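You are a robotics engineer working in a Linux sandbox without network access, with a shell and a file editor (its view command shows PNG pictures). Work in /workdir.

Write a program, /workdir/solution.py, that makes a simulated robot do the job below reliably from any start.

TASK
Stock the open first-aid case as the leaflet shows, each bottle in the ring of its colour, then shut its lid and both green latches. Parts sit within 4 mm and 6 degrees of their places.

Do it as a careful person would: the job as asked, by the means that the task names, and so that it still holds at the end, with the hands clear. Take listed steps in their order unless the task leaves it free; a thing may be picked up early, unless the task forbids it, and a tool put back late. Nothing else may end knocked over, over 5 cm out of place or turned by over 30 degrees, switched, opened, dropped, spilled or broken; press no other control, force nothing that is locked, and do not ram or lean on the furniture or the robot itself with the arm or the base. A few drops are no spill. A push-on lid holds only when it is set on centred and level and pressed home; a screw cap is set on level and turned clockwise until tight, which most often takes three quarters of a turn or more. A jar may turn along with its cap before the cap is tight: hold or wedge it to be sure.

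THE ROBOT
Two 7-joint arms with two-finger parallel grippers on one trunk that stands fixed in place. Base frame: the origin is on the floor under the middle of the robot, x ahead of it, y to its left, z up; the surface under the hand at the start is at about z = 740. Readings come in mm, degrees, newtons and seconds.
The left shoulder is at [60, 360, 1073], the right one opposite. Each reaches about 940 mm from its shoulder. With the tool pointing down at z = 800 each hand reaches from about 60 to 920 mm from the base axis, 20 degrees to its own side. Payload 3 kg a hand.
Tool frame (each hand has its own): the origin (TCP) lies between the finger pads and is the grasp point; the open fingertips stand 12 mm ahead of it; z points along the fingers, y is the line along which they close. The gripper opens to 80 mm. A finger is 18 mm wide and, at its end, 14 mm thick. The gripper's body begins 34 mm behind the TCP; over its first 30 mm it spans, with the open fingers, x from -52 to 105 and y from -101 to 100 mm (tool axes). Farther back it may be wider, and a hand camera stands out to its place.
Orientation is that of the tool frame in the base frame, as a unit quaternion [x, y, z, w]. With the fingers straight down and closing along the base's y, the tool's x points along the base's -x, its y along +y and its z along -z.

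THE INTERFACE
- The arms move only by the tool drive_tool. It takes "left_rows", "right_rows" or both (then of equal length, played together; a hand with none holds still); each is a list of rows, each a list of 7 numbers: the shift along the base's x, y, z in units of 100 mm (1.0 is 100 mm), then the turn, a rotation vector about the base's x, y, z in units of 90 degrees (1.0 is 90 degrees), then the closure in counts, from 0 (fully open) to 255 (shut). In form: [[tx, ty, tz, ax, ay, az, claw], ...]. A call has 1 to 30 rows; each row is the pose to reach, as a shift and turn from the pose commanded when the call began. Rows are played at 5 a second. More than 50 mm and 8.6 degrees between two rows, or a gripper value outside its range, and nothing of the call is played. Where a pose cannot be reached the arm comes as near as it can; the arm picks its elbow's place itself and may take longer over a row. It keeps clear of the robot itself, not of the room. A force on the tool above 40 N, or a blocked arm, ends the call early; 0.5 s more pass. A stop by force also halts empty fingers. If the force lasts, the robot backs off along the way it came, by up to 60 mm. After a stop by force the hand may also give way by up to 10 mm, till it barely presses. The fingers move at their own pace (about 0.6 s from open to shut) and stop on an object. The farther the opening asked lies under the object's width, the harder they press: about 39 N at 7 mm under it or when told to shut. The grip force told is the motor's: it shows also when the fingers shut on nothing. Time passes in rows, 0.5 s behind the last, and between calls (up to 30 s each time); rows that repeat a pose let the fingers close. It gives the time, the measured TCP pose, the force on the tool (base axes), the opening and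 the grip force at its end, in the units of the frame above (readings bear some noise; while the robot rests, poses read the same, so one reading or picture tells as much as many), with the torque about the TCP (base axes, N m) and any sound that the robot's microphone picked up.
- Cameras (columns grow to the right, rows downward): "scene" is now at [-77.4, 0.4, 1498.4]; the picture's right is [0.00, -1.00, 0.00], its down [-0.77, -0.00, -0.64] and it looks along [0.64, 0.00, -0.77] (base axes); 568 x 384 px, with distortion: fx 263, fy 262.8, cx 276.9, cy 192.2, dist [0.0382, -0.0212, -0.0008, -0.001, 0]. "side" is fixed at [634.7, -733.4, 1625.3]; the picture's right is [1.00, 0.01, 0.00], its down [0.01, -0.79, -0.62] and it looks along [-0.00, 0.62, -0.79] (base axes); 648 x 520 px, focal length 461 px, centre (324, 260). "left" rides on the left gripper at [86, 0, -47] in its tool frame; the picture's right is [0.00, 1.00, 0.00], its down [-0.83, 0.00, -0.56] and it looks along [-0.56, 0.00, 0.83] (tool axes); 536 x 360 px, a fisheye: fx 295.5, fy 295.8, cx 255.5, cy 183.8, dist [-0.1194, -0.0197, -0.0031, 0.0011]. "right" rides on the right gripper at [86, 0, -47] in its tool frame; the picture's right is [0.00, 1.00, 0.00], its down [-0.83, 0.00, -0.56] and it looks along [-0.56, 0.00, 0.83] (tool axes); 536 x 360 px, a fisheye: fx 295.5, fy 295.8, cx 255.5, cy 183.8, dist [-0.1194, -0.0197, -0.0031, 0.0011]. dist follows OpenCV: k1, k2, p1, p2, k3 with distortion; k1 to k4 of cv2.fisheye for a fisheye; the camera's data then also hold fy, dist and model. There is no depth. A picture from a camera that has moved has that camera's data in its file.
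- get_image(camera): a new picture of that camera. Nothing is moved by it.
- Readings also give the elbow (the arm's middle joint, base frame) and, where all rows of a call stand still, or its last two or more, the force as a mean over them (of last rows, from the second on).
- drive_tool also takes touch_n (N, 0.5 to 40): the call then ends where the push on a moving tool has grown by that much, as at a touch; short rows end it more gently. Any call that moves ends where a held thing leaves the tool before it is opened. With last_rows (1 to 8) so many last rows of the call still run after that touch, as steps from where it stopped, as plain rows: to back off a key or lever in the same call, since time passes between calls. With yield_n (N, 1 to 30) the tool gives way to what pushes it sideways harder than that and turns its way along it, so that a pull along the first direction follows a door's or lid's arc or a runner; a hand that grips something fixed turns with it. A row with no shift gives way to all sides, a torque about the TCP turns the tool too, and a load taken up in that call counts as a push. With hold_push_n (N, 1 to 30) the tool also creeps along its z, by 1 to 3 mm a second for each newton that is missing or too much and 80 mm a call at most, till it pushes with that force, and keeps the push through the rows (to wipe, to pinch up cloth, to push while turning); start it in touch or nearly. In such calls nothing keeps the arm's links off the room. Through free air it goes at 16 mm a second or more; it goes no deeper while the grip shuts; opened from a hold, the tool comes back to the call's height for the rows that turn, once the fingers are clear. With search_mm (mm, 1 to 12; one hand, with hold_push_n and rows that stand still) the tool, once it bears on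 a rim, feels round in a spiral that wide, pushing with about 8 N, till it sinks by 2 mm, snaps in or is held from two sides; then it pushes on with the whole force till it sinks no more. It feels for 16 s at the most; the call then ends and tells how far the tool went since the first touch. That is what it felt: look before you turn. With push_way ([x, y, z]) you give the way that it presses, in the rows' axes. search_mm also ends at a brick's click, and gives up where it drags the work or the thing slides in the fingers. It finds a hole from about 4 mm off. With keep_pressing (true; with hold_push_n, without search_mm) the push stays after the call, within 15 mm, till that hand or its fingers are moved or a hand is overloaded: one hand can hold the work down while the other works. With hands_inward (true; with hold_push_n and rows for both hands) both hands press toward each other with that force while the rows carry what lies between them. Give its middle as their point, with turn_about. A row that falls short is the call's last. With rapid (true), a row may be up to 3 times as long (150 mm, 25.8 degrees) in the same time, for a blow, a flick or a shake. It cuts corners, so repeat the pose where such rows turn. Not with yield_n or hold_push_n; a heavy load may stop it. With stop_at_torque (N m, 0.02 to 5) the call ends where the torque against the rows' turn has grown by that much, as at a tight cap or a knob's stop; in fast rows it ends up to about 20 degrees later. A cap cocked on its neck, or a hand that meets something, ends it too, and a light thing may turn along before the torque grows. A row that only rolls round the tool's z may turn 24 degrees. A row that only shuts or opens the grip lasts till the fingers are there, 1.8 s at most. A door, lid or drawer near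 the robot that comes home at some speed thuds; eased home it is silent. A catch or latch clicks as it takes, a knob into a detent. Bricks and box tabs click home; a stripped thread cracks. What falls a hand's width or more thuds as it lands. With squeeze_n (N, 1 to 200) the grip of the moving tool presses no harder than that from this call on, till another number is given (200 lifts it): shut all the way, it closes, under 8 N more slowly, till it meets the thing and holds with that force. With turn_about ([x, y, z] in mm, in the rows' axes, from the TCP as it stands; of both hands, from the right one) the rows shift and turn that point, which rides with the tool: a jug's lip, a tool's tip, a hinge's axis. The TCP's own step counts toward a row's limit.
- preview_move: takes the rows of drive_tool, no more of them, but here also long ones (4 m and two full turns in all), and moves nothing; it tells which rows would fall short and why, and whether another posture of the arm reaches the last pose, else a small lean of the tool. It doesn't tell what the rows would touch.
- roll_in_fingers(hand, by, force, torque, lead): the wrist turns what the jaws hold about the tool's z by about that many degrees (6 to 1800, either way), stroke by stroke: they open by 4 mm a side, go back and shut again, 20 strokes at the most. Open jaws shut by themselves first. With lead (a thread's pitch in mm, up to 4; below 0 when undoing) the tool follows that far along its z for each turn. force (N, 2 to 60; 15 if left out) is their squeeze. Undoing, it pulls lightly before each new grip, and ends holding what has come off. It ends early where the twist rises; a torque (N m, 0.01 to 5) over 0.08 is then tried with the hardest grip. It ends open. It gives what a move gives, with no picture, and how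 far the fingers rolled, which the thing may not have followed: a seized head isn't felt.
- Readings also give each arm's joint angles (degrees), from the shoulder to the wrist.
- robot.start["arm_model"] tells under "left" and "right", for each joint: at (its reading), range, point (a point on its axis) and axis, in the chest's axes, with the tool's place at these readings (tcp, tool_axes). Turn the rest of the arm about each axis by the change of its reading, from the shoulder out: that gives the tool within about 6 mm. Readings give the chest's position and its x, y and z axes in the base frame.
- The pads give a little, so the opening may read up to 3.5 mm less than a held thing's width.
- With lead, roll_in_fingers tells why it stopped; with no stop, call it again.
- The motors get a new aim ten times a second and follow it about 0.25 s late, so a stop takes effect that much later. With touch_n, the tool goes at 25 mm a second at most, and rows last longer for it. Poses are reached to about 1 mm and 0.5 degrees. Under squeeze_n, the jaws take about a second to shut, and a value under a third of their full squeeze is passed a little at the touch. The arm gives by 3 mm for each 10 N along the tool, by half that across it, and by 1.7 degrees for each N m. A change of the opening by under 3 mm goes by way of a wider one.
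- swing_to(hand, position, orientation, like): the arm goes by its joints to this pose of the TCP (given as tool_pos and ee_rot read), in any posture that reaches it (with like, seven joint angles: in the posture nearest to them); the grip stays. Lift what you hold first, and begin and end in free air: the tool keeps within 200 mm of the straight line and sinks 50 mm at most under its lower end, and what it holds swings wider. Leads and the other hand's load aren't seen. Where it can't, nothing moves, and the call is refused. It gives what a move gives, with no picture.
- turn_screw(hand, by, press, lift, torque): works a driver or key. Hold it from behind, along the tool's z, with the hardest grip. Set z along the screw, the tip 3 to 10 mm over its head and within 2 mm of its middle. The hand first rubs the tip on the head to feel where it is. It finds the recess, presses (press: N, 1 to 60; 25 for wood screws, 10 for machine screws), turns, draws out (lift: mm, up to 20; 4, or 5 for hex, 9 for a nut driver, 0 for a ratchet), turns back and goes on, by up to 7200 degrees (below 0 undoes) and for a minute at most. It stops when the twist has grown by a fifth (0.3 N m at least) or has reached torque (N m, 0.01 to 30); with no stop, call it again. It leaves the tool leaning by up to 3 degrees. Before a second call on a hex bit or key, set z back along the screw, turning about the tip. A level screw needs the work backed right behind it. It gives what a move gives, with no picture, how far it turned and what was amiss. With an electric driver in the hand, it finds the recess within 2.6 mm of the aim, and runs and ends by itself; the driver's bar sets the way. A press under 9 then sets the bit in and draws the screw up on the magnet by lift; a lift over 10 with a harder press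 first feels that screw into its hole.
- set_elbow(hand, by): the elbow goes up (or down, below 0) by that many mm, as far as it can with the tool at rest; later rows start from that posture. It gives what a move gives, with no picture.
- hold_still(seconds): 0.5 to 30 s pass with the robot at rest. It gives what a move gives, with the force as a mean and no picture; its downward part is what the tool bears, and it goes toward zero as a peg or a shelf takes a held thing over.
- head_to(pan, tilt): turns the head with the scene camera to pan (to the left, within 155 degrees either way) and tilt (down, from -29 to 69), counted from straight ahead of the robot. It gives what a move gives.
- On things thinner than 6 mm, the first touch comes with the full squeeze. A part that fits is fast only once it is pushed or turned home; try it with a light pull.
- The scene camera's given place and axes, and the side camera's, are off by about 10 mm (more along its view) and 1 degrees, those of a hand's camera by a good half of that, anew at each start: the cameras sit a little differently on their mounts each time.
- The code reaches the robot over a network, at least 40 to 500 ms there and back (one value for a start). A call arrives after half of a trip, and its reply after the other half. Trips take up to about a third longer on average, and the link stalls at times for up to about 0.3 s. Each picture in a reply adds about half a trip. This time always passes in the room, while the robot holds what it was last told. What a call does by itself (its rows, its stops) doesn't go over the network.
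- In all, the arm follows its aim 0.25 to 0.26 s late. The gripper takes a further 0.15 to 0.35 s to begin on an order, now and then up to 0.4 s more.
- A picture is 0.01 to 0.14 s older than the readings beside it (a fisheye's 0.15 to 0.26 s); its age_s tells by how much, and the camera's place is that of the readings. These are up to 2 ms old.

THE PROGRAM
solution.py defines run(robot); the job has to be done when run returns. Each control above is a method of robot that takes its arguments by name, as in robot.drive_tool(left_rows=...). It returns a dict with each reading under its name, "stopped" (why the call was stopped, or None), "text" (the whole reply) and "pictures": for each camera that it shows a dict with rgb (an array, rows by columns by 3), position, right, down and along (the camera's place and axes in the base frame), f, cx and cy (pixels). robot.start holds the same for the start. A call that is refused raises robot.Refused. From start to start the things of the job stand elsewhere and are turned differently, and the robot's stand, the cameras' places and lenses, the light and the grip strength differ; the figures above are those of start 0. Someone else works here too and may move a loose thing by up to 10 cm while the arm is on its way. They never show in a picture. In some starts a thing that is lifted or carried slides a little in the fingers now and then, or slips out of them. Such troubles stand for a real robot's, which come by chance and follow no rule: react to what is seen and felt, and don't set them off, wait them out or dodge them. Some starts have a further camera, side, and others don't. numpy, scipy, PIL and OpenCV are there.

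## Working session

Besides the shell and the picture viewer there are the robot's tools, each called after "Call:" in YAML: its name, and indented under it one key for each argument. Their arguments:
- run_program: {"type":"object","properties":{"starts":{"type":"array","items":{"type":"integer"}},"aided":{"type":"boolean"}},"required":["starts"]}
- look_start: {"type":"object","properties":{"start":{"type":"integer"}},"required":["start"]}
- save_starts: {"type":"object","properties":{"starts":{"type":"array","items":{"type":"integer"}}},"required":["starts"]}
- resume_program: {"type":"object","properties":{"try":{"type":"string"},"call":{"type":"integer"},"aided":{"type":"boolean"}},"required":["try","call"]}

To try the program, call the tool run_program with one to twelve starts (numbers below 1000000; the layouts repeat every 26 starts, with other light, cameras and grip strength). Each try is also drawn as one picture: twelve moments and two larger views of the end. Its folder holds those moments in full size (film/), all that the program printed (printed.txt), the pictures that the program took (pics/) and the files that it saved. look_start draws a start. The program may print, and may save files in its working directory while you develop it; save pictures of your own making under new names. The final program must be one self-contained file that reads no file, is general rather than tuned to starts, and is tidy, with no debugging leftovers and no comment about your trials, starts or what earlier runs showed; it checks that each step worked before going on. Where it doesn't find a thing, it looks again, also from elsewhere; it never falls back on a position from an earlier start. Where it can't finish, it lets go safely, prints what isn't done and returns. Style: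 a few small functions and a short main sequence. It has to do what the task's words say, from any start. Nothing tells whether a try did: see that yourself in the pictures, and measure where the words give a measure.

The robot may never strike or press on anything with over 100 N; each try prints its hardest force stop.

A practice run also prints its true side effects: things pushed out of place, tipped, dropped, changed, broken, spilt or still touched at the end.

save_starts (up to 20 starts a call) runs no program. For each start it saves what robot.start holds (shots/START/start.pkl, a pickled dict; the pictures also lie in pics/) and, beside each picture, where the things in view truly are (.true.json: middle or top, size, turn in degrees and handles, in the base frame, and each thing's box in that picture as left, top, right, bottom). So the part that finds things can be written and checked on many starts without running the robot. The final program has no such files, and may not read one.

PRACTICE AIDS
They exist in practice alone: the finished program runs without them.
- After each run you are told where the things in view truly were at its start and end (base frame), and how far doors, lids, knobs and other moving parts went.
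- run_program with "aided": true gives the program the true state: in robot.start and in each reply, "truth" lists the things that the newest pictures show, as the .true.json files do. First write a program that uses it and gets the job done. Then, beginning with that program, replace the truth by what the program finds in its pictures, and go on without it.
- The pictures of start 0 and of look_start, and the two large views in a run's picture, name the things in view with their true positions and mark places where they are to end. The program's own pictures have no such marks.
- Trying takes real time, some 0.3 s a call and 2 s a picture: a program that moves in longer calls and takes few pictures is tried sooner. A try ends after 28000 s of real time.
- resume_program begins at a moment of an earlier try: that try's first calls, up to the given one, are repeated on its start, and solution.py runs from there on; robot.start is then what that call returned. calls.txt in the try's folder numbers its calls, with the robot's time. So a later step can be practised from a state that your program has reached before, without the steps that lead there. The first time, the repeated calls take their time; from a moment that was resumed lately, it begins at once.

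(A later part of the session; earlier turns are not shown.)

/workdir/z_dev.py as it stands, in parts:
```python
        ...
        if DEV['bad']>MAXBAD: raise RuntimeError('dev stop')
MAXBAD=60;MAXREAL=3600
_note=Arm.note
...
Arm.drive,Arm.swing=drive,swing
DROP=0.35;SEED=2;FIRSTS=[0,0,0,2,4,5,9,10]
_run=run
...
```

```bash
cd /workdir && sed -i 's/^DROP=0.35;/DROP=0.0;/; s/MAXREAL=3600/MAXREAL=4000/' z_dev.py && cat z_dev.py && for s in 43; do echo == $s; grep -E "TROUBLE|drop|seek|plan| way|drag|meet|missed|review" runs/040_start$s/log.txt | cut -c1-150 | head -70; done
```

```text
import pickle,time,traceback
np.set_printoptions(suppress=True,precision=1,linewidth=200)
DEV=dict(rec=[],t=0,truth={},bad=0,lines=[],call=0)
class Counted:
    def __init__(s,r): s.r=r;s.start=r.start;s.Refused=r.Refused
    def __getattr__(s,n): DEV['call']+=1;return getattr(s.r,n)
def fmt(a):
    if isinstance(a,np.ndarray): return '['+' '.join(f'{x:.1f}' for x in a)+']'
    return f'{a:.2f}' if isinstance(a,(float,np.floating)) else str(a)
def log(tag,part,views,*a):
    if tag=='world': DEV['w']=part;return
    w=DEV['w'];e=''
    if DEV['truth'] and tag in('spot','insp','over','down','load','seek') and part.offset is not None:
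        ws=part.name.split();c=[t for t in DEV['truth'] if all(x in t['name'] for x in ws)]
        m=moved(part.pose,(0,2.5,40)) if part.name=='case' else part.middle
        if c and tag not in('over','down'): e=' err'+fmt(min((m-t['centre'] for t in c),key=norm))
    line=f"{DEV['t']:.0f}s #{len(DEV['rec'])} {tag} {part.name} "+' '.join(map(fmt,a))+e;DEV['lines'].append(line)
    parts=[w.case,w.rack,w.lid,*w.latches,*w.items]
    DEV['rec'].append(dict(line=line,tag=tag,idx=parts.index(part) if part in parts else None,views=[v.meta for v in views],poses=[None if p.offset is None else p.pose for p in parts] if w.case.offset is not None else None,
        lost=[p.lost for p in parts],bases=[parts.index(p.base) if p.base in parts else getattr(p.base,'side',None) for p in parts],arms=[(x.posture,x.pose,x.width,x.mount,x.white) for x in w.arms],truth=DEV['truth'],lid=(w.lid_angle,w.latch_angles),call=DEV['call'],aims=[(x.aim,x.claw) for x in w.arms]))
    if tag.isupper() and not DROP and line.split(' ',2)[2]!=DEV.get('last'): print(line[:110].replace('TROUBLE case','!'));DEV['last']=line.split(' ',2)[2]
    if tag in('TROUBLE','seek'):
        DEV['bad']+=1
        if DEV['bad']>MAXBAD: raise RuntimeError('dev stop')
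MAXBAD=60;MAXREAL=4000
_note=Arm.note
def note(self,reply):
    DEV['t']=reply['time_s']
    for l in reply['text'].splitlines():
        if l.startswith('heard'): DEV['lines'].append(f"{DEV['t']:.0f}s {l}")
    if reply['stopped']: DEV['lines'].append(f"{DEV['t']:.0f}s stopped: {reply['stopped']} w={reply[self.side+'_gripper_width']} at {reply[self.side+'_tool_pos']}")
    return _note(self,reply)
Arm.note=note
def look(self):
    self.note(self.robot.hold_still(seconds=0.5));r=self.robot.get_image(camera=self.side);DEV['truth']=r.get('truth') or {}
    p=r['pictures'][self.side];view=View(p,self);view.meta=dict(pic=p,side=self.side,pose=self.pose,width=self.width,other=(self.other.pose,self.other.width),t=DEV['t']);self.pose=view.tool
    DEV.setdefault('views',[]).append(view.meta);return view
Arm.look=look
DROP=0.0
def inject(arm,goal):
    it=arm.held
    if it is None or not DROP: DEV['carry']=None;return
    if 'rng' not in DEV:
        DEV['rng']=np.random.default_rng(int(abs(np.array(arm.robot.start['left_ft_force']+arm.robot.start['right_tool_pos'])@[1e4,1e5,1e6,10,100,1000]))+SEED);DEV['first']=DEV['rng'].choice(FIRSTS)
    rng=DEV['rng']
    if DEV.get('carry') is not it:
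        DEV['carry']=it;DEV['count']=rng.integers(3,9) if DEV['w'].items.index(it)>=DEV['first'] and rng.random()<DROP and it not in DEV.setdefault('dropped',[]) else -1
    if DEV['count']>0 and DEV['w'].in_case(it.middle) and it.skin[:,2].min()>TABLE+115:
        DEV['count']=0;_drive(arm,shift(*rng.normal(0,14,2).clip(-18,18))@arm.aim,pace=5,touch_n=5)
        DEV['dropped'].append(it);v=step_to(arm.aim,goal)[:3];v=unit(v)*min(norm(v)/6,12)
        if v[2]<0: v[2]=0
        log('drop',it,[],it.middle-UP*TABLE,moved(inv(DEV['w'].case.pose),it.middle))
        arm.claw=255*max(1-(arm.width+7)/80,0);_drive(arm,shift(*v*3)@arm.aim,pace=max(norm(v),1),rest=6);arm.claw=255.0;_drive(arm,rest=4)
        if not holds(arm,it.width): raise Trouble('dropped '+it.name)
_drive,_swing=Arm.drive,Arm.swing
def drive(self,*g,**k):
    if g and (self.held or not self.other.held): inject(self,g[-1])
    return _drive(self,*g,**k)
def swing(self,q,insist):
    if self.held: inject(self,self.chain.tool(q))
    return _swing(self,q,insist)
Arm.drive,Arm.swing=drive,swing
DROP=0.0;SEED=2;FIRSTS=[0,0,0,2,4,5,9,10]
_run=run
def run(robot):
    t0=time.time();c0=time.process_time()
    import signal
    def late(*a): raise TimeoutError('dev time')
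    try: signal.signal(signal.SIGALRM,late);signal.alarm(MAXREAL)
    except Exception as e: print('no alarm',e)
    try: _run(Counted(robot))
    except RuntimeError as e: print(e)
    except Exception: print("".join(l for l in traceback.format_exc().splitlines(True) if "^^" not in l)[-450:])
    w=DEV['w'];print('END',round(DEV['t']),'real',round(time.time()-t0),'cpu',round(time.process_time()-c0),'open:',[i.name for i in w.items if not i.seated][:3])
    open('log.txt','w').write('\n'.join(DEV['lines'])+'\n');pickle.dump(dict(rec=DEV['rec'],views=DEV.get('views'),furniture=w.furniture,worktop=w.worktop,start={k:v for k,v in DEV.get('start',robot.start).items() if k!='pictures'}),open('rec.pkl','wb'))
== 43
78s #1 plan low divider left direct 9.48 [0.0 0.0 40.0]
189s #20 plan tall divider left direct 4.54 [0.0 0.0 66.0]
277s #39 plan syrup carton left direct 17.81 [0.0 0.0 41.1]
329s #43 drop syrup carton [610.3 205.5 255.2] [-90.7 0.5 255.1]
335s #44 TROUBLE case dropped syrup carton
360s #46 seek syrup carton False 0.75 [0.5 -1.7 -1.0] 180.00 False err[-0.4 0.0 0.0]
399s #48 drag syrup carton [-0.3 12.0 0.0 0.0 0.0 0.0] None
429s #52 drag syrup carton [-5.8 -10.5 0.0 0.0 0.0 0.0] None
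461s #56 drag syrup carton [5.8 10.5 0.0 0.0 0.0 0.0] None
495s #60 drag syrup carton [-5.7 -10.5 0.0 0.0 0.0 0.0] None
540s #64 drag syrup carton [10.5 -5.8 0.0 0.0 0.0 0.0] None
573s #68 drag syrup carton [-6.2 10.3 0.0 0.0 0.0 0.0] None
576s #71 plan wipes pack left direct 28.52 [0.0 20.0 29.9]
713s #85 seek case 0.59 [-0.1 0.1 -0.2 -0.0 0.0 -0.1] err[0.5 -0.4 -0.0]
743s #87 seek syrup carton False 0.77 [0.4 -0.4 -1.1] 179.96 False err[-0.1 0.2 -0.1]
743s #88 TROUBLE case the syrup carton cannot be found or got at
789s #89 seek case 0.62 [-0.5 0.2 -0.0 0.0 -0.0 0.0] err[0.0 -0.3 -0.0]
816s #91 seek syrup carton False 0.75 [0.7 -0.3 -1.1] 179.96 False err[-0.0 0.1 -0.1]
816s #92 TROUBLE case the syrup carton cannot be found or got at
859s #93 seek case 0.61 [-0.5 0.3 -0.0 0.0 -0.0 -0.0] err[-0.2 -0.1 -0.0]
883s #95 seek syrup carton False 0.79 [0.8 -0.2 -1.1] 179.96 False err[0.3 0.2 -0.1]
883s #96 TROUBLE case the syrup carton cannot be found or got at
931s #97 seek case 0.59 [-0.2 0.1 -0.0 -0.0 0.0 -0.0] err[0.3 -0.5 0.0]
958s #99 seek syrup carton False 0.79 [0.0 -0.3 -1.1] 179.96 False err[0.2 0.0 -0.1]
958s #100 TROUBLE case the syrup carton cannot be found or got at
1006s #101 seek case 0.62 [-0.3 0.2 -0.0 0.0 -0.0 0.1] err[0.2 -0.4 -0.0]
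1037s #103 seek syrup carton False 0.76 [0.2 0.0 -1.1] 179.96 False err[-0.1 0.2 -0.1]
1037s #104 TROUBLE case the syrup carton cannot be found or got at
1089s #105 seek case 0.60 [-0.3 0.2 -0.0 0.0 -0.0 0.0] err[-0.0 -0.2 0.0]
1114s #107 seek syrup carton False 0.79 [0.8 -0.0 -1.1] 179.96 False err[0.3 0.4 -0.1]
1114s #108 TROUBLE case the syrup carton cannot be found or got at
1161s #109 seek case 0.58 [-0.2 0.2 -0.0 -0.0 0.0 0.0] err[0.3 -0.3 0.0]
1190s #111 seek syrup carton False 0.77 [-0.0 -0.3 -1.1] 179.96 False err[0.1 0.3 -0.1]
1190s #112 TROUBLE case the syrup carton cannot be found or got at
1239s #113 seek case 0.61 [-0.3 0.1 -0.0 -0.0 -0.0 0.0] err[0.0 -0.4 -0.0]
1267s #115 seek syrup carton False 0.78 [0.3 -0.2 -1.1] 179.96 False err[0.1 0.2 -0.1]
1267s #116 TROUBLE case the syrup carton cannot be found or got at
1314s #117 seek case 0.61 [-0.5 0.4 -0.0 0.0 -0.0 0.0] err[-0.0 -0.0 -0.0]
1338s #119 seek syrup carton False 0.80 [0.8 -0.5 -1.1] 179.96 False err[0.4 0.2 -0.1]
1338s #120 TROUBLE case the syrup carton cannot be found or got at
1386s #121 seek case 0.59 [-0.2 0.2 -0.0 0.0 -0.0 -0.0] err[0.3 -0.3 -0.0]
1416s #123 seek syrup carton False 0.76 [-0.3 -0.2 -1.1] 179.96 False err[-0.0 0.2 -0.1]
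1416s #124 TROUBLE case the syrup carton cannot be found or got at
1466s #125 seek case 0.62 [-0.2 0.3 -0.0 0.0 -0.0 0.0] err[0.2 -0.3 -0.0]
1494s #127 seek syrup carton False 0.71 [0.2 -0.4 -1.1] 179.96 False err[-0.0 0.1 -0.1]
1494s #128 TROUBLE case the syrup carton cannot be found or got at
1538s #129 seek case 0.62 [-0.3 0.4 -0.0 0.0 -0.0 0.0] err[0.0 -0.2 -0.0]
1566s #131 seek syrup carton False 0.77 [0.6 -0.5 -1.1] 179.96 False err[0.2 0.1 -0.1]
1566s #132 TROUBLE case the syrup carton cannot be found or got at
1615s #133 seek case 0.61 [-0.2 0.3 0.0 0.0 -0.0 -0.0] err[0.3 -0.3 0.0]
1643s #135 seek syrup carton False 0.78 [0.0 -0.1 -1.1] 179.96 False err[0.1 0.3 -0.1]
1643s #136 TROUBLE case the syrup carton cannot be found or got at
1692s #137 seek case 0.61 [-0.3 0.2 -0.0 0.0 -0.0 -0.0] err[0.2 -0.4 0.0]
1720s #139 seek syrup carton False 0.76 [0.2 -0.3 -1.1] 179.96 False err[-0.0 0.2 -0.1]
1720s #140 TROUBLE case the syrup carton cannot be found or got at
1776s #141 seek case 0.61 [-0.4 0.4 -0.0 0.0 -0.0 -0.0] err[0.1 -0.1 0.0]
1804s #143 seek syrup carton False 0.76 [0.6 -0.3 -1.1] 179.96 False err[0.1 0.3 -0.1]
1804s #144 TROUBLE case the syrup carton cannot be found or got at
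1849s #145 seek case 0.61 [-0.1 0.3 -0.0 0.0 -0.0 -0.0] err[0.3 -0.3 0.0]
1879s #147 seek syrup carton False 0.76 [0.1 -0.6 -1.1] 179.97 False err[0.1 0.0 -0.1]
1879s #148 TROUBLE case the syrup carton cannot be found or got at
1929s #149 seek case 0.61 [-0.3 0.3 -0.0 0.0 -0.0 0.1] err[0.1 -0.3 0.0]
1961s #151 seek syrup carton False 0.76 [0.6 -0.2 -1.1] 179.97 False err[0.2 0.1 -0.1]
1961s #152 TROUBLE case the syrup carton cannot be found or got at
```

```bash
cd /workdir && cat src/j_handle.py
```

```text
# ---------------------------------------------------------------- handling one item

IN_HAND = np.array([4, 0.3, 4, 0.4, 4, 0.4])
MEETING_GAP = 150
PACKS = CARTON, WIPES
SLIDES = list(product((0, 6, 12, 18, -6, -12, -18), (0, 8, -8, 16, -16)))


def flat_freedom(part):
    upright = part.round and abs(part.pose[2, 2]) > 0.5
    return FLAT * [1, 1, 1, 1, 1, 0.001 if upright else 1]


def fit_level(world, part, views, tries=ANEW, sure=0.0):
    """The score and the pose of a part that rests about where it was. It is sought from all round there too if it
    scores less than is sure, or if it is a pack in the case, whose print is easily taken for its edges."""
    def fit(aside, weight):
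        guess, others = world.stand_in(part)
        guess.pose = shift(*aside) @ part.pose
        share = track(guess, views, others, flat_freedom(part), tries=tries)
        return share * agreement(guess, views, others) ** 0.5 * weight, guess.pose

    fits, packed = [fit((0, 0), 1)], part.shape in PACKS and part.base is world.case
    if packed or fits[0][0] < sure:
        reach, weight = (7, 0.95) if packed else (10, 0.7)
        fits += [fit(aside, weight) for aside in product((-reach, 0, reach), repeat=2) if any(aside)]
    return max(fits, key=lambda fit: fit[0])


def spot(world, part, views, tries=ANEW, enough=0.2):
    """Measures anew a part that rests on something. Tells whether it is still about where it was."""
    if not views:
        return False
    score, pose = fit_level(world, part, views, tries, 0 if tries is STILL else 0.33 if part is world.case else 0.45)
    before = part.pose  # log
    if score >= enough:
        part.pose = pose
    log("spot", part, views, score, step_to(before, pose))
    return score >= enough


def in_sight(world, part, view):
    """Whether a picture should show a good deal of a part."""
    return len(view.edges(part, world.solids(part) + [world.lid])[0]) > min(0.6 * len(part.shape.rims), 60)


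def watch_table(world, view, *but):
    """Marks as lost the items on the table that a picture should show and doesn't."""
    for item in world.items:
        if not item.lost and item.base is None and item not in but and norm(view.eye - item.middle) < 350:
            if in_sight(world, item, view):
                score = agreement(item, [view], world.solids(item) + [world.lid])
                if score < 0.3:
                    log("watch", item, [view], score)
                item.lost = score < 0.05


def watch_hosts(world, item, views, tries=ANEW):
    """Measures anew what an item is to go into."""
    for host in dict.fromkeys([world.case, item.host]):
        if any(in_sight(world, host, view) for view in views):
            if not spot(world, host, views, tries if host is world.case else STILL) and tries is not STILL:
                world.case.lost = True
                raise Trouble(f"the {host.name} is not where it was")


def fit_load(world, arm, views, far=False):
    """The share of the held item's edges that the pictures show, and its pose: sought near where it was,
    or as far as it may have slid and turned in the fingers. The fewer edges show, the more a new pose has to gain."""
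    item, others, axes = arm.held, world.solids(arm.held), arm.pose[:3, :3]
    starts, fits = [item.pose], []
    if far:
        hunt = Hunt(views, item.shape, others)
        starts += hunt.guesses(item.centred, (20, 0, 20, 0, 25, 0), axes, 3)
        starts += [arm.pose @ shift(*axes[2] * [-sunk, 0, -sunk]) @ turn(y=turned) @ item.offset for sunk, turned in SLIDES]
    for start in starts:
        guess = copy(item)
        guess.pose = start
        share, gap = track(guess, views, others, IN_HAND, axes), item.gap_to(guess.pose)
        count = sum(len(view.edges(guess, others)[0]) for view in views)
        doubt = min(gap / 5, 1) * 1.4 / np.sqrt(count + 1) + min(gap / 400, 0.08)
        fits.append((share - doubt + (hunt.gain(guess.pose) if far else 0), share - min(gap / 80, 0.08), guess.pose))
    _, share, pose = max(fits, key=lambda fit: fit[0])
    log("load", item, views, fits[0][1], share, step_to(item.offset, inv(arm.pose) @ pose))
    return share, pose


def holds(arm, width):
    return abs(arm.width + 1 - width) < min(4, width * 0.6)


def come_to(world, arm, part, grip, approach):
    """Brings the tool to a grip on a part, looking at the part on the way in."""
    travel(world.space(arm), approach.postures[0])
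    planned = part.centred
    for step in approach.shifts:
        arm.move(shift(*step) @ part.pose @ grip, pace=5, rest=1, touch_n=5)
        view = arm.look()
        part.lost = not spot(world, part, [view])
        watch_table(world, view, part)
        if part.lost or norm(step_to(planned, part.centred)) > 7:
            raise Trouble(f"the {part.name} is not where it was")
    part.lost = bool(arm.drive(part.pose @ grip, pace=3, rest=2, touch_n=4)) and norm(step_to(arm.pose, part.pose @ grip)) > 3
    if part.lost:
        raise Trouble(f"the fingers did not get to the {part.name}")


def take_hold(world, arm, item, grip):
    """Shuts the fingers on an item, and notes how it sits in them. Tells whether they have it."""
    arm.jaws(0)
    view, width = arm.look(), max(arm.width + 1, 3) if grip.askew else grip.width
    if not holds(arm, width):
        log("missed", item, [view], arm.width)
        arm.jaws(pick_opening(grip.width, grip.snug))
        return False
    seen = inv(arm.pose) @ item.pose
    meant = min((inv(twin @ grip.pose) for twin in item.twins), key=lambda pose: norm(step_to(pose, seen)))
    item.pose = arm.pose @ nudged(meant, step_to(meant, seen) * [1, 0, 1, 0, 1, 0])
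    item.imprint, arm.held = view.imprint(item, world.solids(item)), item
    item.put_on(arm)
    item.width, item.askew, item.seated, item.doubted, item.tries, item.shoves = width, grip.askew, False, False, 0, 0
    log("grip", item, [view], arm.width, step_to(meant, seen), len(item.imprint[0]))
    return True


def pick_up(world, arm, item, grip, approach):
    arm.jaws(pick_opening(grip.width, grip.snug))
    come_to(world, arm, item, approach.twin @ grip.pose, approach)
    item.lost = not take_hold(world, arm, item, grip)
    if item.lost:
        raise Trouble(f"the fingers missed the {item.name}")
    first, *rest = [shift(*step) @ arm.aim for step in approach.shifts[::-1]]
    arm.move(first, pace=4)
    arm.move(*rest, pace=10)


def entry_height(space, item, goal):
    """How far above a pose an item that is lowered first comes close to anything."""
    near = space.near(moved(goal, item.shape.middle), norm(item.shape.size) / 2 + 70)
    return next((height for height in range(90, 0, -2)
                 if item.shape.distance(moved(inv(shift(z=height) @ goal), near)).min() < 3.2), 0)


def side_poses(world, arm):
    """The poses from which the other arm's camera would see a held item from its side, best first."""
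    item, helper = arm.held, arm.other
    screens = [Part("hand", hand_shape(item.width), arm.pose), world.case, *world.latches]
    rims = moved(item.pose, item.shape.rims[::4, :3])

    def worth(pose):
        eye, along = (pose @ helper.mount)[:3, [3, 2]].T
        clear = ~np.any([part.hides(eye, rims) for part in screens], axis=0) * (1 - world.lid.hides(eye, rims) / 2)
        broadside = abs(unit(eye - item.middle) @ arm.pose[:3, 1])
        return clear.mean() * broadside * (angle(along, item.middle - eye) < 22) * 300 / norm(eye - item.middle)

    toward = np.degrees(np.arctan2(*(item.middle - helper.chain.shoulder)[1::-1]))
    poses = [helper.looking(item.middle, toward + aside, dip, distance)
             for distance, dip, aside in product((280, 340, 400), (45, 32), range(-100, 101, 20))]
    rated = [(worth(helper.pose) * 1.5, helper.pose)] + [(worth(pose), pose) for pose in poses]
    return [pose for value, pose in sorted(rated, key=lambda pair: -pair[0]) if value > 0.06]


def side_views(world, arm):
    """A picture of what an arm holds, taken by the other arm and lined up on the case; none if there is no way to."""
    helper, known = arm.other, world.case.pose
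    try:
        go_to(world.space(helper), side_poses(world, arm))
    except Trouble:
        return []
    view = helper.look()
    if in_sight(world, world.case, view):
        world.case.lost = not spot(world, world.case, [view], enough=0.12)
        log("side", arm.held, [view], step_to(known, world.case.pose))
        if world.case.lost:
            raise Trouble("the case is not where it was")
        if world.case.gap_to(known) < 4:
            view.tool = known @ inv(world.case.pose) @ view.tool
        if world.case.gap_to(known) < (4 if arm.held is world.tray else 12):
            world.case.pose = known
    return [view]


def watch_load(world, arm, tries=STILL):
    """Measures the held item's hosts, and how it sits in the fingers. The other arm looks too if the item
    seems to have slid, is too thin to tell, or hides the case."""
    item, views, hides = arm.held, [arm.look()], arm.held is world.tray
    if not holds(arm, item.width):
        raise Trouble(f"the {item.name} has slipped out")
    if not hides:
        watch_hosts(world, item, views, tries)
    if item.width < 5:
        views = []
    else:
        share, pose = fit_load(world, arm, views)
        if share > 0.5 and item.gap_to(pose) < 1.5:
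            item.pose = pose if len(item.imprint[0]) > 600 else item.pose
            if hides and tries is not STILL:
                side_views(world, arm)
            return
    sides = side_views(world, arm)
    share, pose = fit_load(world, arm, views + sides, far=True) if views + sides else (0, item.pose)
    if share > 0.3:
        item.pose, item.imprint = pose, None
        item.imprint = views and views[0].imprint(item, world.solids(item))


def show_load(world, arm):
    """Holds an item up in free air, and measures from several sides how it sits in the fingers."""
    item, helper = arm.held, arm.other
    item.doubted = False
    go_to(world.space(arm), [shift(x, -80 * arm.mirror, TABLE + height) @ downward(yaw)
                             for height, x, yaw in product((280, 360, 440), (450, 550), (0, 25, -25))])
    views = [arm.look()]
    with suppress(Trouble):
        for _ in range(2):
            go_to(world.space(helper), [pose for pose in side_poses(world, arm)
                                        if all(norm((pose - view.tool)[:3, 3]) > 140 for view in views)])
            views.append(helper.look())
    item.imprint = None
    share, pose = fit_load(world, arm, views, far=True)
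    if share > 0.3:
        item.pose = pose
    item.imprint = views[0].imprint(item, world.solids(item)) if item.width >= 5 else None


def way_off(arm, tare):
    """Presses the held item a little on what it has met, and gives a small level step away from that."""
    arm.drive(shift(z=-0.8) @ arm.aim, rest=1)
    force, torque = arm.weigh() - tare
    foot = UP * (arm.held.skin[:, 2].min() - arm.pose[2, 3]) / 1000
    away = force - np.cross(UP, torque - np.cross(foot, force)) / 0.08
    log("met", arm.held, [], (inv(arm.held.host.pose) @ arm.held.pose)[:3, 3], *[row @ arm.held.host.pose[:3, :3] for row in (force, torque * 10, away)])
    return np.r_[unit(away[:2]) * 0.7, 0, 0, 0, np.clip(torque[2] * 4, -0.2, 0.2)] * (norm(force) > 0.5)


def feel_down(arm, goal, entry):
    """Lowers the tool toward a goal, slowly round the height of entry. Where the held item meets
    something it is eased off that. Gives how far aside the goal was moved for it."""
    tare, aside = arm.weigh(), np.zeros(6)
    for _ in range(5):
        end, height = nudged(goal, aside), (arm.aim - goal)[2, 3]
        if not arm.drive(shift(z=np.clip(entry - 9, 0, max(height - 5, 0))) @ end, pace=0.6, touch_n=1.6):
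            arm.drive(end, pace=2, rest=1, touch_n=3)
        height = (arm.pose - goal)[2, 3]
        if height < 3.5 or not holds(arm, arm.held.width):
            break
        aside += way_off(arm, tare)
        arm.move(shift(z=height + 2) @ end, shift(z=height + 2) @ nudged(goal, aside), pace=1, rest=4)
    return aside


def insert(world, arm, berth):
    """Lowers the held item into its host, till the pictures show it where it can be let go, or else well inside."""
    item, planned, aside = arm.held, arm.held.offset, np.zeros(6)

    def over(height):
        return shift(z=height) @ nudged(item.host.pose @ berth @ inv(item.offset), aside)

    watch_load(world, arm, LIKELY_STILL)
    entry = entry_height(world.space(arm), item, item.host.pose @ berth)
    for slack in (0, 0, entry - 7, entry - 7):
        release = release_height(world.space(arm), item, item.width, item.host.pose @ berth @ inv(item.offset))
        if not release or norm(step_to(planned, item.offset)[3:]) > 5:
            raise Trouble(f"the grip on the {item.name} no longer suits")
        top, end = max(entry, release[0]), release[0] or -1
        arm.move(over(top + 4), pace=5, rest=2, touch_n=3)
        watch_load(world, arm)
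        arm.move(over(top + 3), pace=1, rest=3, touch_n=3)
        aside += feel_down(arm, over(end), entry - end)
        watch_load(world, arm)
        log("down", item, [], entry, end, aside, (arm.pose - over(end))[2, 3], item.gap_to(over(end) @ item.offset))
        if (item.skin - moved(over(release[0]) @ item.offset, item.shape.skin))[:, 2].max() < max(slack - release[0], 5):
            return
        arm.move(shift(z=4) @ arm.aim, pace=2)
    raise Trouble(f"the {item.name} does not go in")


def let_go(world, arm, base, offset):
    """Opens the fingers as far as there is room, and lifts them clear. The item comes to rest at an offset in a base."""
    item, space = arm.held, world.space(arm)
    item.base, item.offset, arm.held = base, offset, None
    arm.jaws(item.width + next((more for more in (14, 8) if space.with_hand(item.width + more).hand_room(arm.pose) > 2.5), RELEASE))
    arm.move(shift(z=30) @ arm.aim, pace=4)


def inspect(world, item, views):
    """Measures an item that should rest in its host: level on its seat, or else higher or tilted.
    It is lost if it is not about there."""
    others, seat, fits = world.solids(item), item.pose, []
    level = fit_level(world, item, views)[1] if item.shape in PACKS else seat
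    for item.pose, freedom, bonus in [(level, flat_freedom(item), 0.15), *[(shift(z=rise) @ seat, LOOSE, 0) for rise in range(0, 25, 6)]]:
        fits.append((track(item, views, others, freedom) + bonus, item.pose))
        if fits[0][0] > 0.7:
            break
    share, item.pose = max(fits, key=lambda fit: fit[0])
    item.lost = share < 0.4 or agreement(item, views, others) < 0.1
    item.check_seat()
    log("insp", item, views, fits[0][0] - 0.15, share, step_to(inv(item.host.pose) @ seat, item.offset), item.miss(), agreement(item, views, others))


def put_in(world, arm, approach):
    """Takes the held item to its seat, and looks at how it sits there."""
    item = arm.held
    item.tries += 1
    travel(world.space(arm), approach.postures[0])
    insert(world, arm, approach.twin)
    let_go(world, arm, item.host, approach.twin)
    views = [arm.look()]
    arm.move(shift(z=45) @ arm.aim, pace=12)
    views.append(arm.look())
    watch_hosts(world, item, views)
    inspect(world, item, views)
    if item.seated:
        item.offset = approach.twin


def spare_spots(world, arm, item, lies, taken, for_other):
    """Free spots on the table well within an arm's reach, the roomiest and nearest first, each
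    with those of some ways to lie for which it has room."""
    spots = table_grid([(260, -500), (820, 560)], cell=20).reshape(-1, 3)
    things = cKDTree(np.vstack([world.space(arm, item).points[::3], *taken])[:, :2])
    rooms = things.query(spots[:, :2])[0] - np.median(item.shape.size) / 2
    reaches = norm((spots - arm.chain.shoulder)[:, :2], axis=1)
    costs = norm(spots - item.middle, axis=1) / 8 - np.minimum(rooms, 40 + item.shape.size.max() / 2) + np.maximum(reaches - 680, 0)
    costs += for_other * np.maximum(norm((spots - arm.other.chain.shoulder)[:, :2], axis=1) - 650, 0)
    fit = (rooms > 10) & (reaches > 300) & (reaches < 770) & world.on_table(spots, item.shape.size.max() / 2 + 40)
    for spot in spots[fit][np.argsort(costs[fit])]:
        roomy = [lie for lie in lies if things.query((moved(lie, item.shape.rims[::3, :3]) + spot)[:, :2])[0].min() > 10]
        if roomy:
            yield shift(*spot), roomy


def set_aside(world, arm, taken=(), for_other=False):
    """Sets the held item down on a free spot of the table, upright if the grip allows. The spot is off some points
    that are taken, and may have to suit the other arm too."""
    item, space, hanging = arm.held, world.space(arm), downward() @ arm.held.offset
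    height = max(-moved(hanging, item.shape.skin)[:, 2].min(), 12.5)
    upright = stances(item, item.grip)
    lies = upright or [twin @ shift(z=height) @ hanging for twin in ROUND]
    for frame, roomy in islice(spare_spots(world, arm, item, lies, taken, for_other), 25):
        approach = plan_place(space, item, item.grip, frame, roomy)
        if approach:
            travel(space, approach.postures[0])
            watch_load(world, arm)
            pose = frame @ approach.twin @ item.grip.pose
            if not arm.drive(shift(z=6) @ pose, pace=5, touch_n=4):
                arm.drive(shift(z=-2) @ pose, pace=1.5, touch_n=3)
            let_go(world, arm, None, frame @ approach.twin)
            item.lost = not upright
            return
    raise Trouble(f"there is no free spot for the {item.name}")


def plan_meeting(spaces, tools):
    """The cost for two arms to come straight ahead to two tool poses, and the postures that they start from."""
    cost, paths = 0, []
    for space, tool in zip(spaces, tools):
        back = tool @ shift(z=-MEETING_GAP)
        starts = best_postures(space, back) if min(space.hand_room(tool), space.hand_room(back)) >= AMPLE else []
        paths.append(space.arm.chain.follow(starts[0][1], tool) if starts else None)
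        if paths[-1] is None or space.link_room(paths[-1]).min() < 10:
            return np.inf, None
        cost += space.arm.awkwardness(paths[-1]).max() + (tool[2, 3] - TABLE) / 200
    room = min(space.beside(other[-1]).link_room(own[0])[0] for space, own, other in zip(spaces, paths, paths[::-1]))
    return cost if room > 12 else np.inf, [path[0] for path in paths]


def plan_handover(world, giver):
    """The grip that the other hand is to take on a held item, the item's pose for that, and the arms' postures before."""
    item, chance = giver.held, giver.chance
    spaces = world.space(giver), world.space(giver.other, item)
    grips = [grip._replace(cost=grip.cost + plan_place(spaces[1], item, grip, item.host.pose, item.berths, 30).cost)
             for grip in islice(second_grips(spaces[1], item, item.grip), 30)]
    meetings = []
    for grip in sorted(grips, key=lambda grip: grip.cost)[:4] * 600:
        place = chance.uniform((380, -150, TABLE + 180), (620, 150, TABLE + 450))
        pose = posed(Rotation.random(None, chance).as_matrix(), place)
        tools = pose @ item.grip.pose, pose @ grip.pose
        if all(tool[2, 2] < 0.15 and tool[1, 2] * space.arm.mirror > 0.2 for space, tool in zip(spaces, tools)):
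            cost, postures = plan_meeting(spaces, tools)
            meetings += [(cost + grip.cost, grip, pose, postures)] if cost < HOPELESS else []
    log("meet", item, [], len(grips), len(meetings), min([meeting[0] for meeting in meetings], default=0))
    return min(meetings, key=lambda meeting: meeting[0])[1:] if meetings else None


def hand_over(world, giver, grip, pose, postures):
    """Passes the held item to the other hand."""
    item, taker, views = giver.held, giver.other, []
    taker.jaws(pick_opening(grip.width))
    travel(world.space(giver), postures[0])
    giver.move(pose @ item.grip.pose, pace=15)
    travel(world.space(taker), postures[1])
    for back in (MEETING_GAP, 60):
        taker.move(item.pose @ grip.pose @ shift(z=-back), pace=8, touch_n=5)
        views.append(taker.look())
    share, pose = fit_load(world, giver, views + [giver.look()], far=item.shape.size.min() > 5)
    item.pose, opening = pose if share > 0.3 else item.pose, pick_opening(item.width)
    leaver = taker
    if holds(giver, item.width) and not taker.drive(item.pose @ grip.pose @ shift(z=-30), item.pose @ grip.pose, pace=3, rest=2, touch_n=4):
        if take_hold(world, taker, item, grip):
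            giver.held, leaver, item.doubted = None, giver, True
            giver.jaws(opening)
    leaver.move(leaver.aim @ shift(z=-MEETING_GAP), pace=8)
    if leaver is taker:
        raise Trouble(f"the {item.name} did not change hands")


def slide_case(world, goal, arm, approach):
    """Pinches the case's front wall and slides it over the table."""
    arm.jaws(WALL_OPENING)
    come_to(world, arm, world.case, approach.twin, approach)
    arm.jaws(0)
    world.case.put_on(arm)
    stopped = arm.drive(*[pose @ approach.twin for pose in slide_path(world.case.pose, goal)], pace=5, rest=2, touch_n=25)
    world.case.put_on(None)
    log("slid", world.case, [], arm.width, stopped)
    arm.jaws(WALL_OPENING)
    arm.move(shift(z=90) @ arm.aim, pace=8)
    world.case.lost = not spot(world, world.case, [arm.look()])


def lies_flat(item):
    """Whether an item rests with a broad face on the table or on the case's floor."""
    upright = abs(item.pose[2, :3]) > 0.99
    return not item.round and item.skin[:, 2].min() < TABLE + 7 and upright.any() and item.shape.size[~upright].min() > 25


def plan_drag(space, item, step):
    """The approach by which a fingertip can press on an item and follow it through a step, and the opening for that.
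    It presses near the middle; for a turn, on what has the farthest to go."""
    skin, slopes, turning = item.skin, item.shape.normals @ item.pose[2, :3], abs(step[5]) > 3.5
    tops = skin[slopes > slopes.max() * (0.98 if item.round else 0.7)]
    spots = [tops[near].mean(0) for near in cKDTree(tops).query_ball_point(tops[::len(tops) // 24 + 1], 24 if turning else 12)]
    motions = [nudged(item.centred, step * share) @ inv(item.centred) for share in spread(0, 1, 10 / (norm(step) + 1))]
    for points, opening, pitch in [([] if turning else [item.middle], 0, 0), (spots, 0, 0), (spots, 80, 0), (spots, 0, 20), (spots, 0, 40)]:
        hand, options = space.with_hand(opening), []
        for point, twin in product(points, ROUND):
            pose = shift(*point) @ twin @ downward(0, pitch) @ shift(0, opening * 0.58, -12)
            top = skin[norm((skin - point)[:, :2], axis=1) < 16, 2].max(initial=point[2])
            pose = shift(z=top + 3 - lowest(hand.fingers, pose)) @ pose
            if all(hand.hand_room(motion @ pose) > 3.5 for motion in motions) and hand.clears(moved(inv(pose), skin)):
                room = min(hand.hand_room(pose), hand.hand_room(motions[-1] @ pose))
                cost = -norm(moved(motions[-1], point) - point) if turning else norm(point - item.middle) / 15
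                options.append((tightness(room) + cost, pose, inv(item.pose) @ pose))
        approach = best_approach(hand, hand, options, lambda _: [(0, [UP * 60]), (1, [UP * 25])], HOPELESS)
        path = space.arm.chain.follow(approach.postures[-1], motions[-1] @ item.pose @ approach.twin) if approach else None
        if path is not None and hand.link_room(path).min() > 0:
            return approach, opening
    return None, 0


def drag(world, arm, item, step):
    """Presses a fingertip on an item and draws it along by a step. Tells whether there was a way to."""
    motion = nudged(item.centred, step) @ inv(item.centred)
    approach, opening = plan_drag(world.space(arm, item), item, step)
    if approach:
        park(world, arm.other)
        arm.jaws(opening)
        item.shoves += 1
        come_to(world, arm, item, approach.twin, approach)
        arm.drive(shift(z=-8) @ arm.aim, pace=0.7, touch_n=3)
        stopped = arm.drive(motion @ shift(z=-2) @ arm.pose, pace=np.clip(norm(step) / 15, 1, 4), rest=2, touch_n=16)
        log("drag", item, [], step, stopped)
        item.nudge(step)
        arm.move(shift(*approach.shifts[0]) @ arm.aim, pace=8)
        views = [arm.look()]
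        item.lost = True
        watch_hosts(world, item, views)
        item.lost = not (lies_flat(item) and spot(world, item, views))
        item.check_seat()
    return bool(approach)
```

```bash
cd /workdir && for s in 50 42; do echo == $s; grep -E "TROUBLE|drop|seek|plan| way|drag|meet|missed" runs/040_start$s/log.txt | cut -c1-130 | awk '/drop/{f=1} f' | head -48; done
```

```text
== 50
1229s #185 drop tray [517.4 35.0 205.0] [-109.4 -46.2 205.0]
1233s #186 TROUBLE case dropped tray
1257s #188 seek tray False 0.69 [-21.4 -24.5 82.6] 0.00 False
1257s #189 plan tray left direct 5.65 [14.0 0.0 52.0]
1341s #201 plan gauze bandage right direct 14.64 [0.0 5.0 -20.0]
1406s #218 plan gauze bandage right direct 12.88 [0.0 5.0 0.0]
1464s #235 plan blue roll right direct 11.90 [0.0 0.0 20.0]
1498s #239 drop blue roll [567.9 152.1 250.2] [-18.3 42.5 250.0]
1503s #240 TROUBLE case dropped blue roll
1539s #242 seek blue roll True 0.16 [140.6 43.7 -7.1] 0.41 False err[10.0 23.2 187.1]
1659s #244 seek blue roll False 0.33 [101.3 -108.3 2.2] 90.00 False err[215.5 -531.3 15.2]
1659s #245 plan pink roll right direct 10.41 [0.0 0.0 20.0]
1710s #252 drop pink roll [601.1 69.9 139.1] [-18.7 -46.0 138.9]
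1715s #253 TROUBLE case dropped pink roll
1745s #255 seek pink roll False 0.55 [-32.1 2.2 48.2] 48.53 False err[-0.3 -0.3 -0.8]
1796s #257 drag pink roll [7.3 9.5 0.0 0.0 0.0 0.0] None
1823s #261 seek pink roll True 0.32 [1.0 -0.1 48.2] 48.52 False err[2.1 1.7 0.2]
1928s #264 seek pink roll True 0.30 [2.1 3.8 48.2] 48.52 False err[2.1 1.9 0.2]
1966s #266 seek pink roll False 0.58 [-16.3 -41.0 48.0] 66.61 False err[0.9 0.4 0.0]
2014s #268 drag pink roll [4.6 -11.1 0.0 0.0 0.0 0.0] None
2040s #272 seek pink roll True 0.24 [19.3 0.5 37.8] 66.61 False err[-4.6 1.6 3.0]
2155s #275 seek pink roll True 0.15 [-4.2 -1.3 48.0] 66.61 False err[-4.7 1.5 3.0]
2214s #277 seek pink roll False 0.58 [-6.9 -53.5 45.2] 90.00 False err[0.3 -0.1 0.2]
2214s #278 plan pink roll left askew 12.11 [1.1 11.0 11.4]
2287s #282 TROUBLE case a swing was stopped: stopped (left hand): the held thing left the tool; the commanded pose is now the meas
2321s #284 seek pink roll False 0.54 [1.5 17.4 -7.1] 90.00 False err[-0.6 -0.8 -0.1]
2321s #285 plan pink roll right direct 21.98 [0.0 0.0 20.0]
2406s #301 plan blue roll right any 16.99 [2.6 4.5 5.3]
2427s #303 TROUBLE case the blue roll is not where it was
2457s #305 seek blue roll True 0.32 [-0.4 0.8 -6.9] 90.00 False err[215.5 -531.3 15.2]
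2551s #307 seek blue roll False 0.40 [122.7 -83.0 1.9] 31.46 False err[624.2 28.2 -37.1]
2619s #308 seek case 0.53 [6.2 -9.1 -0.3 -0.1 0.1 -5.4] err[-0.5 -0.3 0.0]
2719s #311 seek blue roll True 0.18 [250.0 102.6 51.4] 31.46 False err[624.2 28.2 -37.1]
2758s #313 seek blue roll True 0.17 [194.1 116.5 127.1] 31.46 False err[624.2 28.2 -37.1]
2758s #314 TROUBLE case the blue roll cannot be found or got at
2804s #315 seek case 0.53 [-0.5 -0.2 -0.0 0.0 -0.0 -0.0] err[-0.7 0.1 -0.0]
2909s #318 seek blue roll True 0.08 [-16.6 43.8 39.3] 31.46 False err[624.2 28.2 -37.1]
2909s #319 TROUBLE case the blue roll cannot be found or got at
2958s #320 seek case 0.54 [-0.0 -0.5 -0.0 -0.0 0.0 -0.1] err[-0.2 -0.3 -0.0]
3056s #323 seek blue roll True 0.11 [-20.7 40.1 39.3] 31.46 False err[624.2 28.2 -37.1]
3056s #324 TROUBLE case the blue roll cannot be found or got at
3120s #325 seek case 0.53 [-0.3 -0.4 0.0 0.0 -0.0 -0.1] err[-0.5 -0.2 -0.0]
3196s #327 seek blue roll True 0.05 [14.9 179.3 -12.7] 31.46 False err[624.2 28.2 -37.1]
3229s #329 seek blue roll True 0.08 [-18.6 44.4 39.3] 31.46 False err[624.2 28.2 -37.1]
3229s #330 TROUBLE case the blue roll cannot be found or got at
3282s #331 seek case 0.53 [-0.4 -0.3 -0.0 0.0 -0.0 -0.1] err[-0.7 -0.1 0.0]
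3396s #333 refused left [-53.9 -58.9 24.4 126.6 15.2 129.7 -16.9] [-31.5 -84.7 14.9 141.5 15.5 121.5 78.4] it found no way there; 
3399s #334 refused left [-46.9 -51.0 11.9 140.9 12.2 134.6 51.4] [-31.5 -84.7 14.9 141.5 15.5 121.5 78.4] it found no way there; n
== 42
1376s #202 drop gauze bandage [514.9 26.9 189.2] [-80.0 5.0 189.2]
1381s #203 TROUBLE case dropped gauze bandage
1415s #205 seek gauze bandage False 0.72 [1.4 -3.7 41.0] 0.21 True err[-0.1 -0.4 0.0]
1415s #206 plan gauze bandage right direct 13.17 [0.0 5.0 0.0]
1460s #210 drop gauze bandage [481.2 62.5 198.9] [-129.2 2.4 199.0]
1465s #211 TROUBLE case dropped gauze bandage
1497s #213 seek gauze bandage False 0.71 [7.2 -6.9 40.9] 0.21 True err[-0.4 0.2 -0.1]
1497s #214 plan blue roll right direct 12.92 [0.0 0.0 20.0]
1544s #218 drop blue roll [583.1 12.5 401.1] [-25.3 48.9 400.8]
1549s #219 TROUBLE case dropped blue roll
1580s #221 seek blue roll False 0.61 [-6.8 10.7 47.0] 35.38 False err[-0.0 -0.5 0.0]
1580s #222 plan blue roll left askew 13.59 [4.9 6.0 29.5]
1692s #230 seek blue roll False 0.73 [-12.1 3.8 -12.7] 0.00 False err[-0.7 0.0 0.3]
1692s #231 plan blue roll left direct 14.60 [0.0 0.0 20.0]
1769s #248 plan pink roll right direct 11.11 [0.0 0.0 20.0]
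1848s #265 plan blue roll right direct 6.15 [0.0 0.0 20.0]
1916s #282 plan pink roll right direct 7.94 [0.0 0.0 20.0]
1987s #299 plan beige roll right direct 7.87 [0.0 0.0 42.0]
2018s #303 drop beige roll [524.0 -116.0 182.8] [35.6 -79.8 182.6]
2023s #304 TROUBLE case dropped beige roll
2052s #306 seek beige roll False 0.58 [23.7 -24.9 28.4] 11.98 False
2102s #307 seek case 0.62 [-0.8 0.2 -0.3 0.1 0.2 0.1] err[0.3 -0.2 -0.0]
2137s #309 seek beige roll False 0.68 [0.7 0.1 28.1] 12.15 False
2137s #310 TROUBLE case the beige roll cannot be found or got at
2213s #311 seek case 0.59 [-0.4 0.5 -0.0 0.0 -0.0 0.1] err[0.5 0.2 -0.0]
2251s #313 seek beige roll False 0.67 [0.2 -0.6 28.1] 12.15 False
2251s #314 TROUBLE case the beige roll cannot be found or got at
2333s #315 seek case 0.61 [-0.6 0.3 -0.0 -0.0 -0.0 0.1] err[0.3 -0.0 -0.0]
2366s #317 seek beige roll False 0.69 [0.5 -0.1 28.1] 12.15 False
2366s #318 TROUBLE case the beige roll cannot be found or got at
2442s #319 seek case 0.63 [-0.6 0.2 -0.0 -0.0 0.0 0.0] err[0.2 -0.2 -0.0]
2479s #321 seek beige roll False 0.72 [0.3 -0.3 28.1] 12.15 False
2479s #322 TROUBLE case the beige roll cannot be found or got at
2552s #323 seek case 0.60 [-0.3 0.3 0.0 -0.0 -0.0 0.1] err[0.4 0.1 0.0]
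2590s #325 seek beige roll False 0.68 [0.4 -0.4 28.1] 12.15 False
2590s #326 TROUBLE case the beige roll cannot be found or got at
2672s #327 seek case 0.61 [-0.2 0.4 -0.0 -0.0 -0.0 0.2] err[0.5 0.1 0.0]
2714s #329 seek beige roll False 0.68 [0.2 -0.4 28.1] 12.15 False
2714s #330 TROUBLE case the beige roll cannot be found or got at
2789s #331 seek case 0.64 [-0.6 0.3 -0.0 -0.0 -0.0 0.0] err[0.3 -0.1 0.0]
2822s #333 seek beige roll False 0.70 [0.6 0.1 28.1] 12.15 False
2822s #334 TROUBLE case the beige roll cannot be found or got at
2899s #335 seek case 0.60 [-0.3 0.3 0.0 -0.0 -0.0 0.1] err[0.4 0.1 0.0]
2940s #337 seek beige roll False 0.71 [-0.0 -0.4 28.1] 12.15 False
2940s #338 TROUBLE case the beige roll cannot be found or got at
3022s #339 seek case 0.63 [-0.4 0.1 -0.0 -0.0 -0.0 0.0] err[0.4 -0.1 0.0]
3053s #341 seek beige roll False 0.69 [0.5 0.2 28.1] 12.15 False
3053s #342 TROUBLE case the beige roll cannot be found or got at
```

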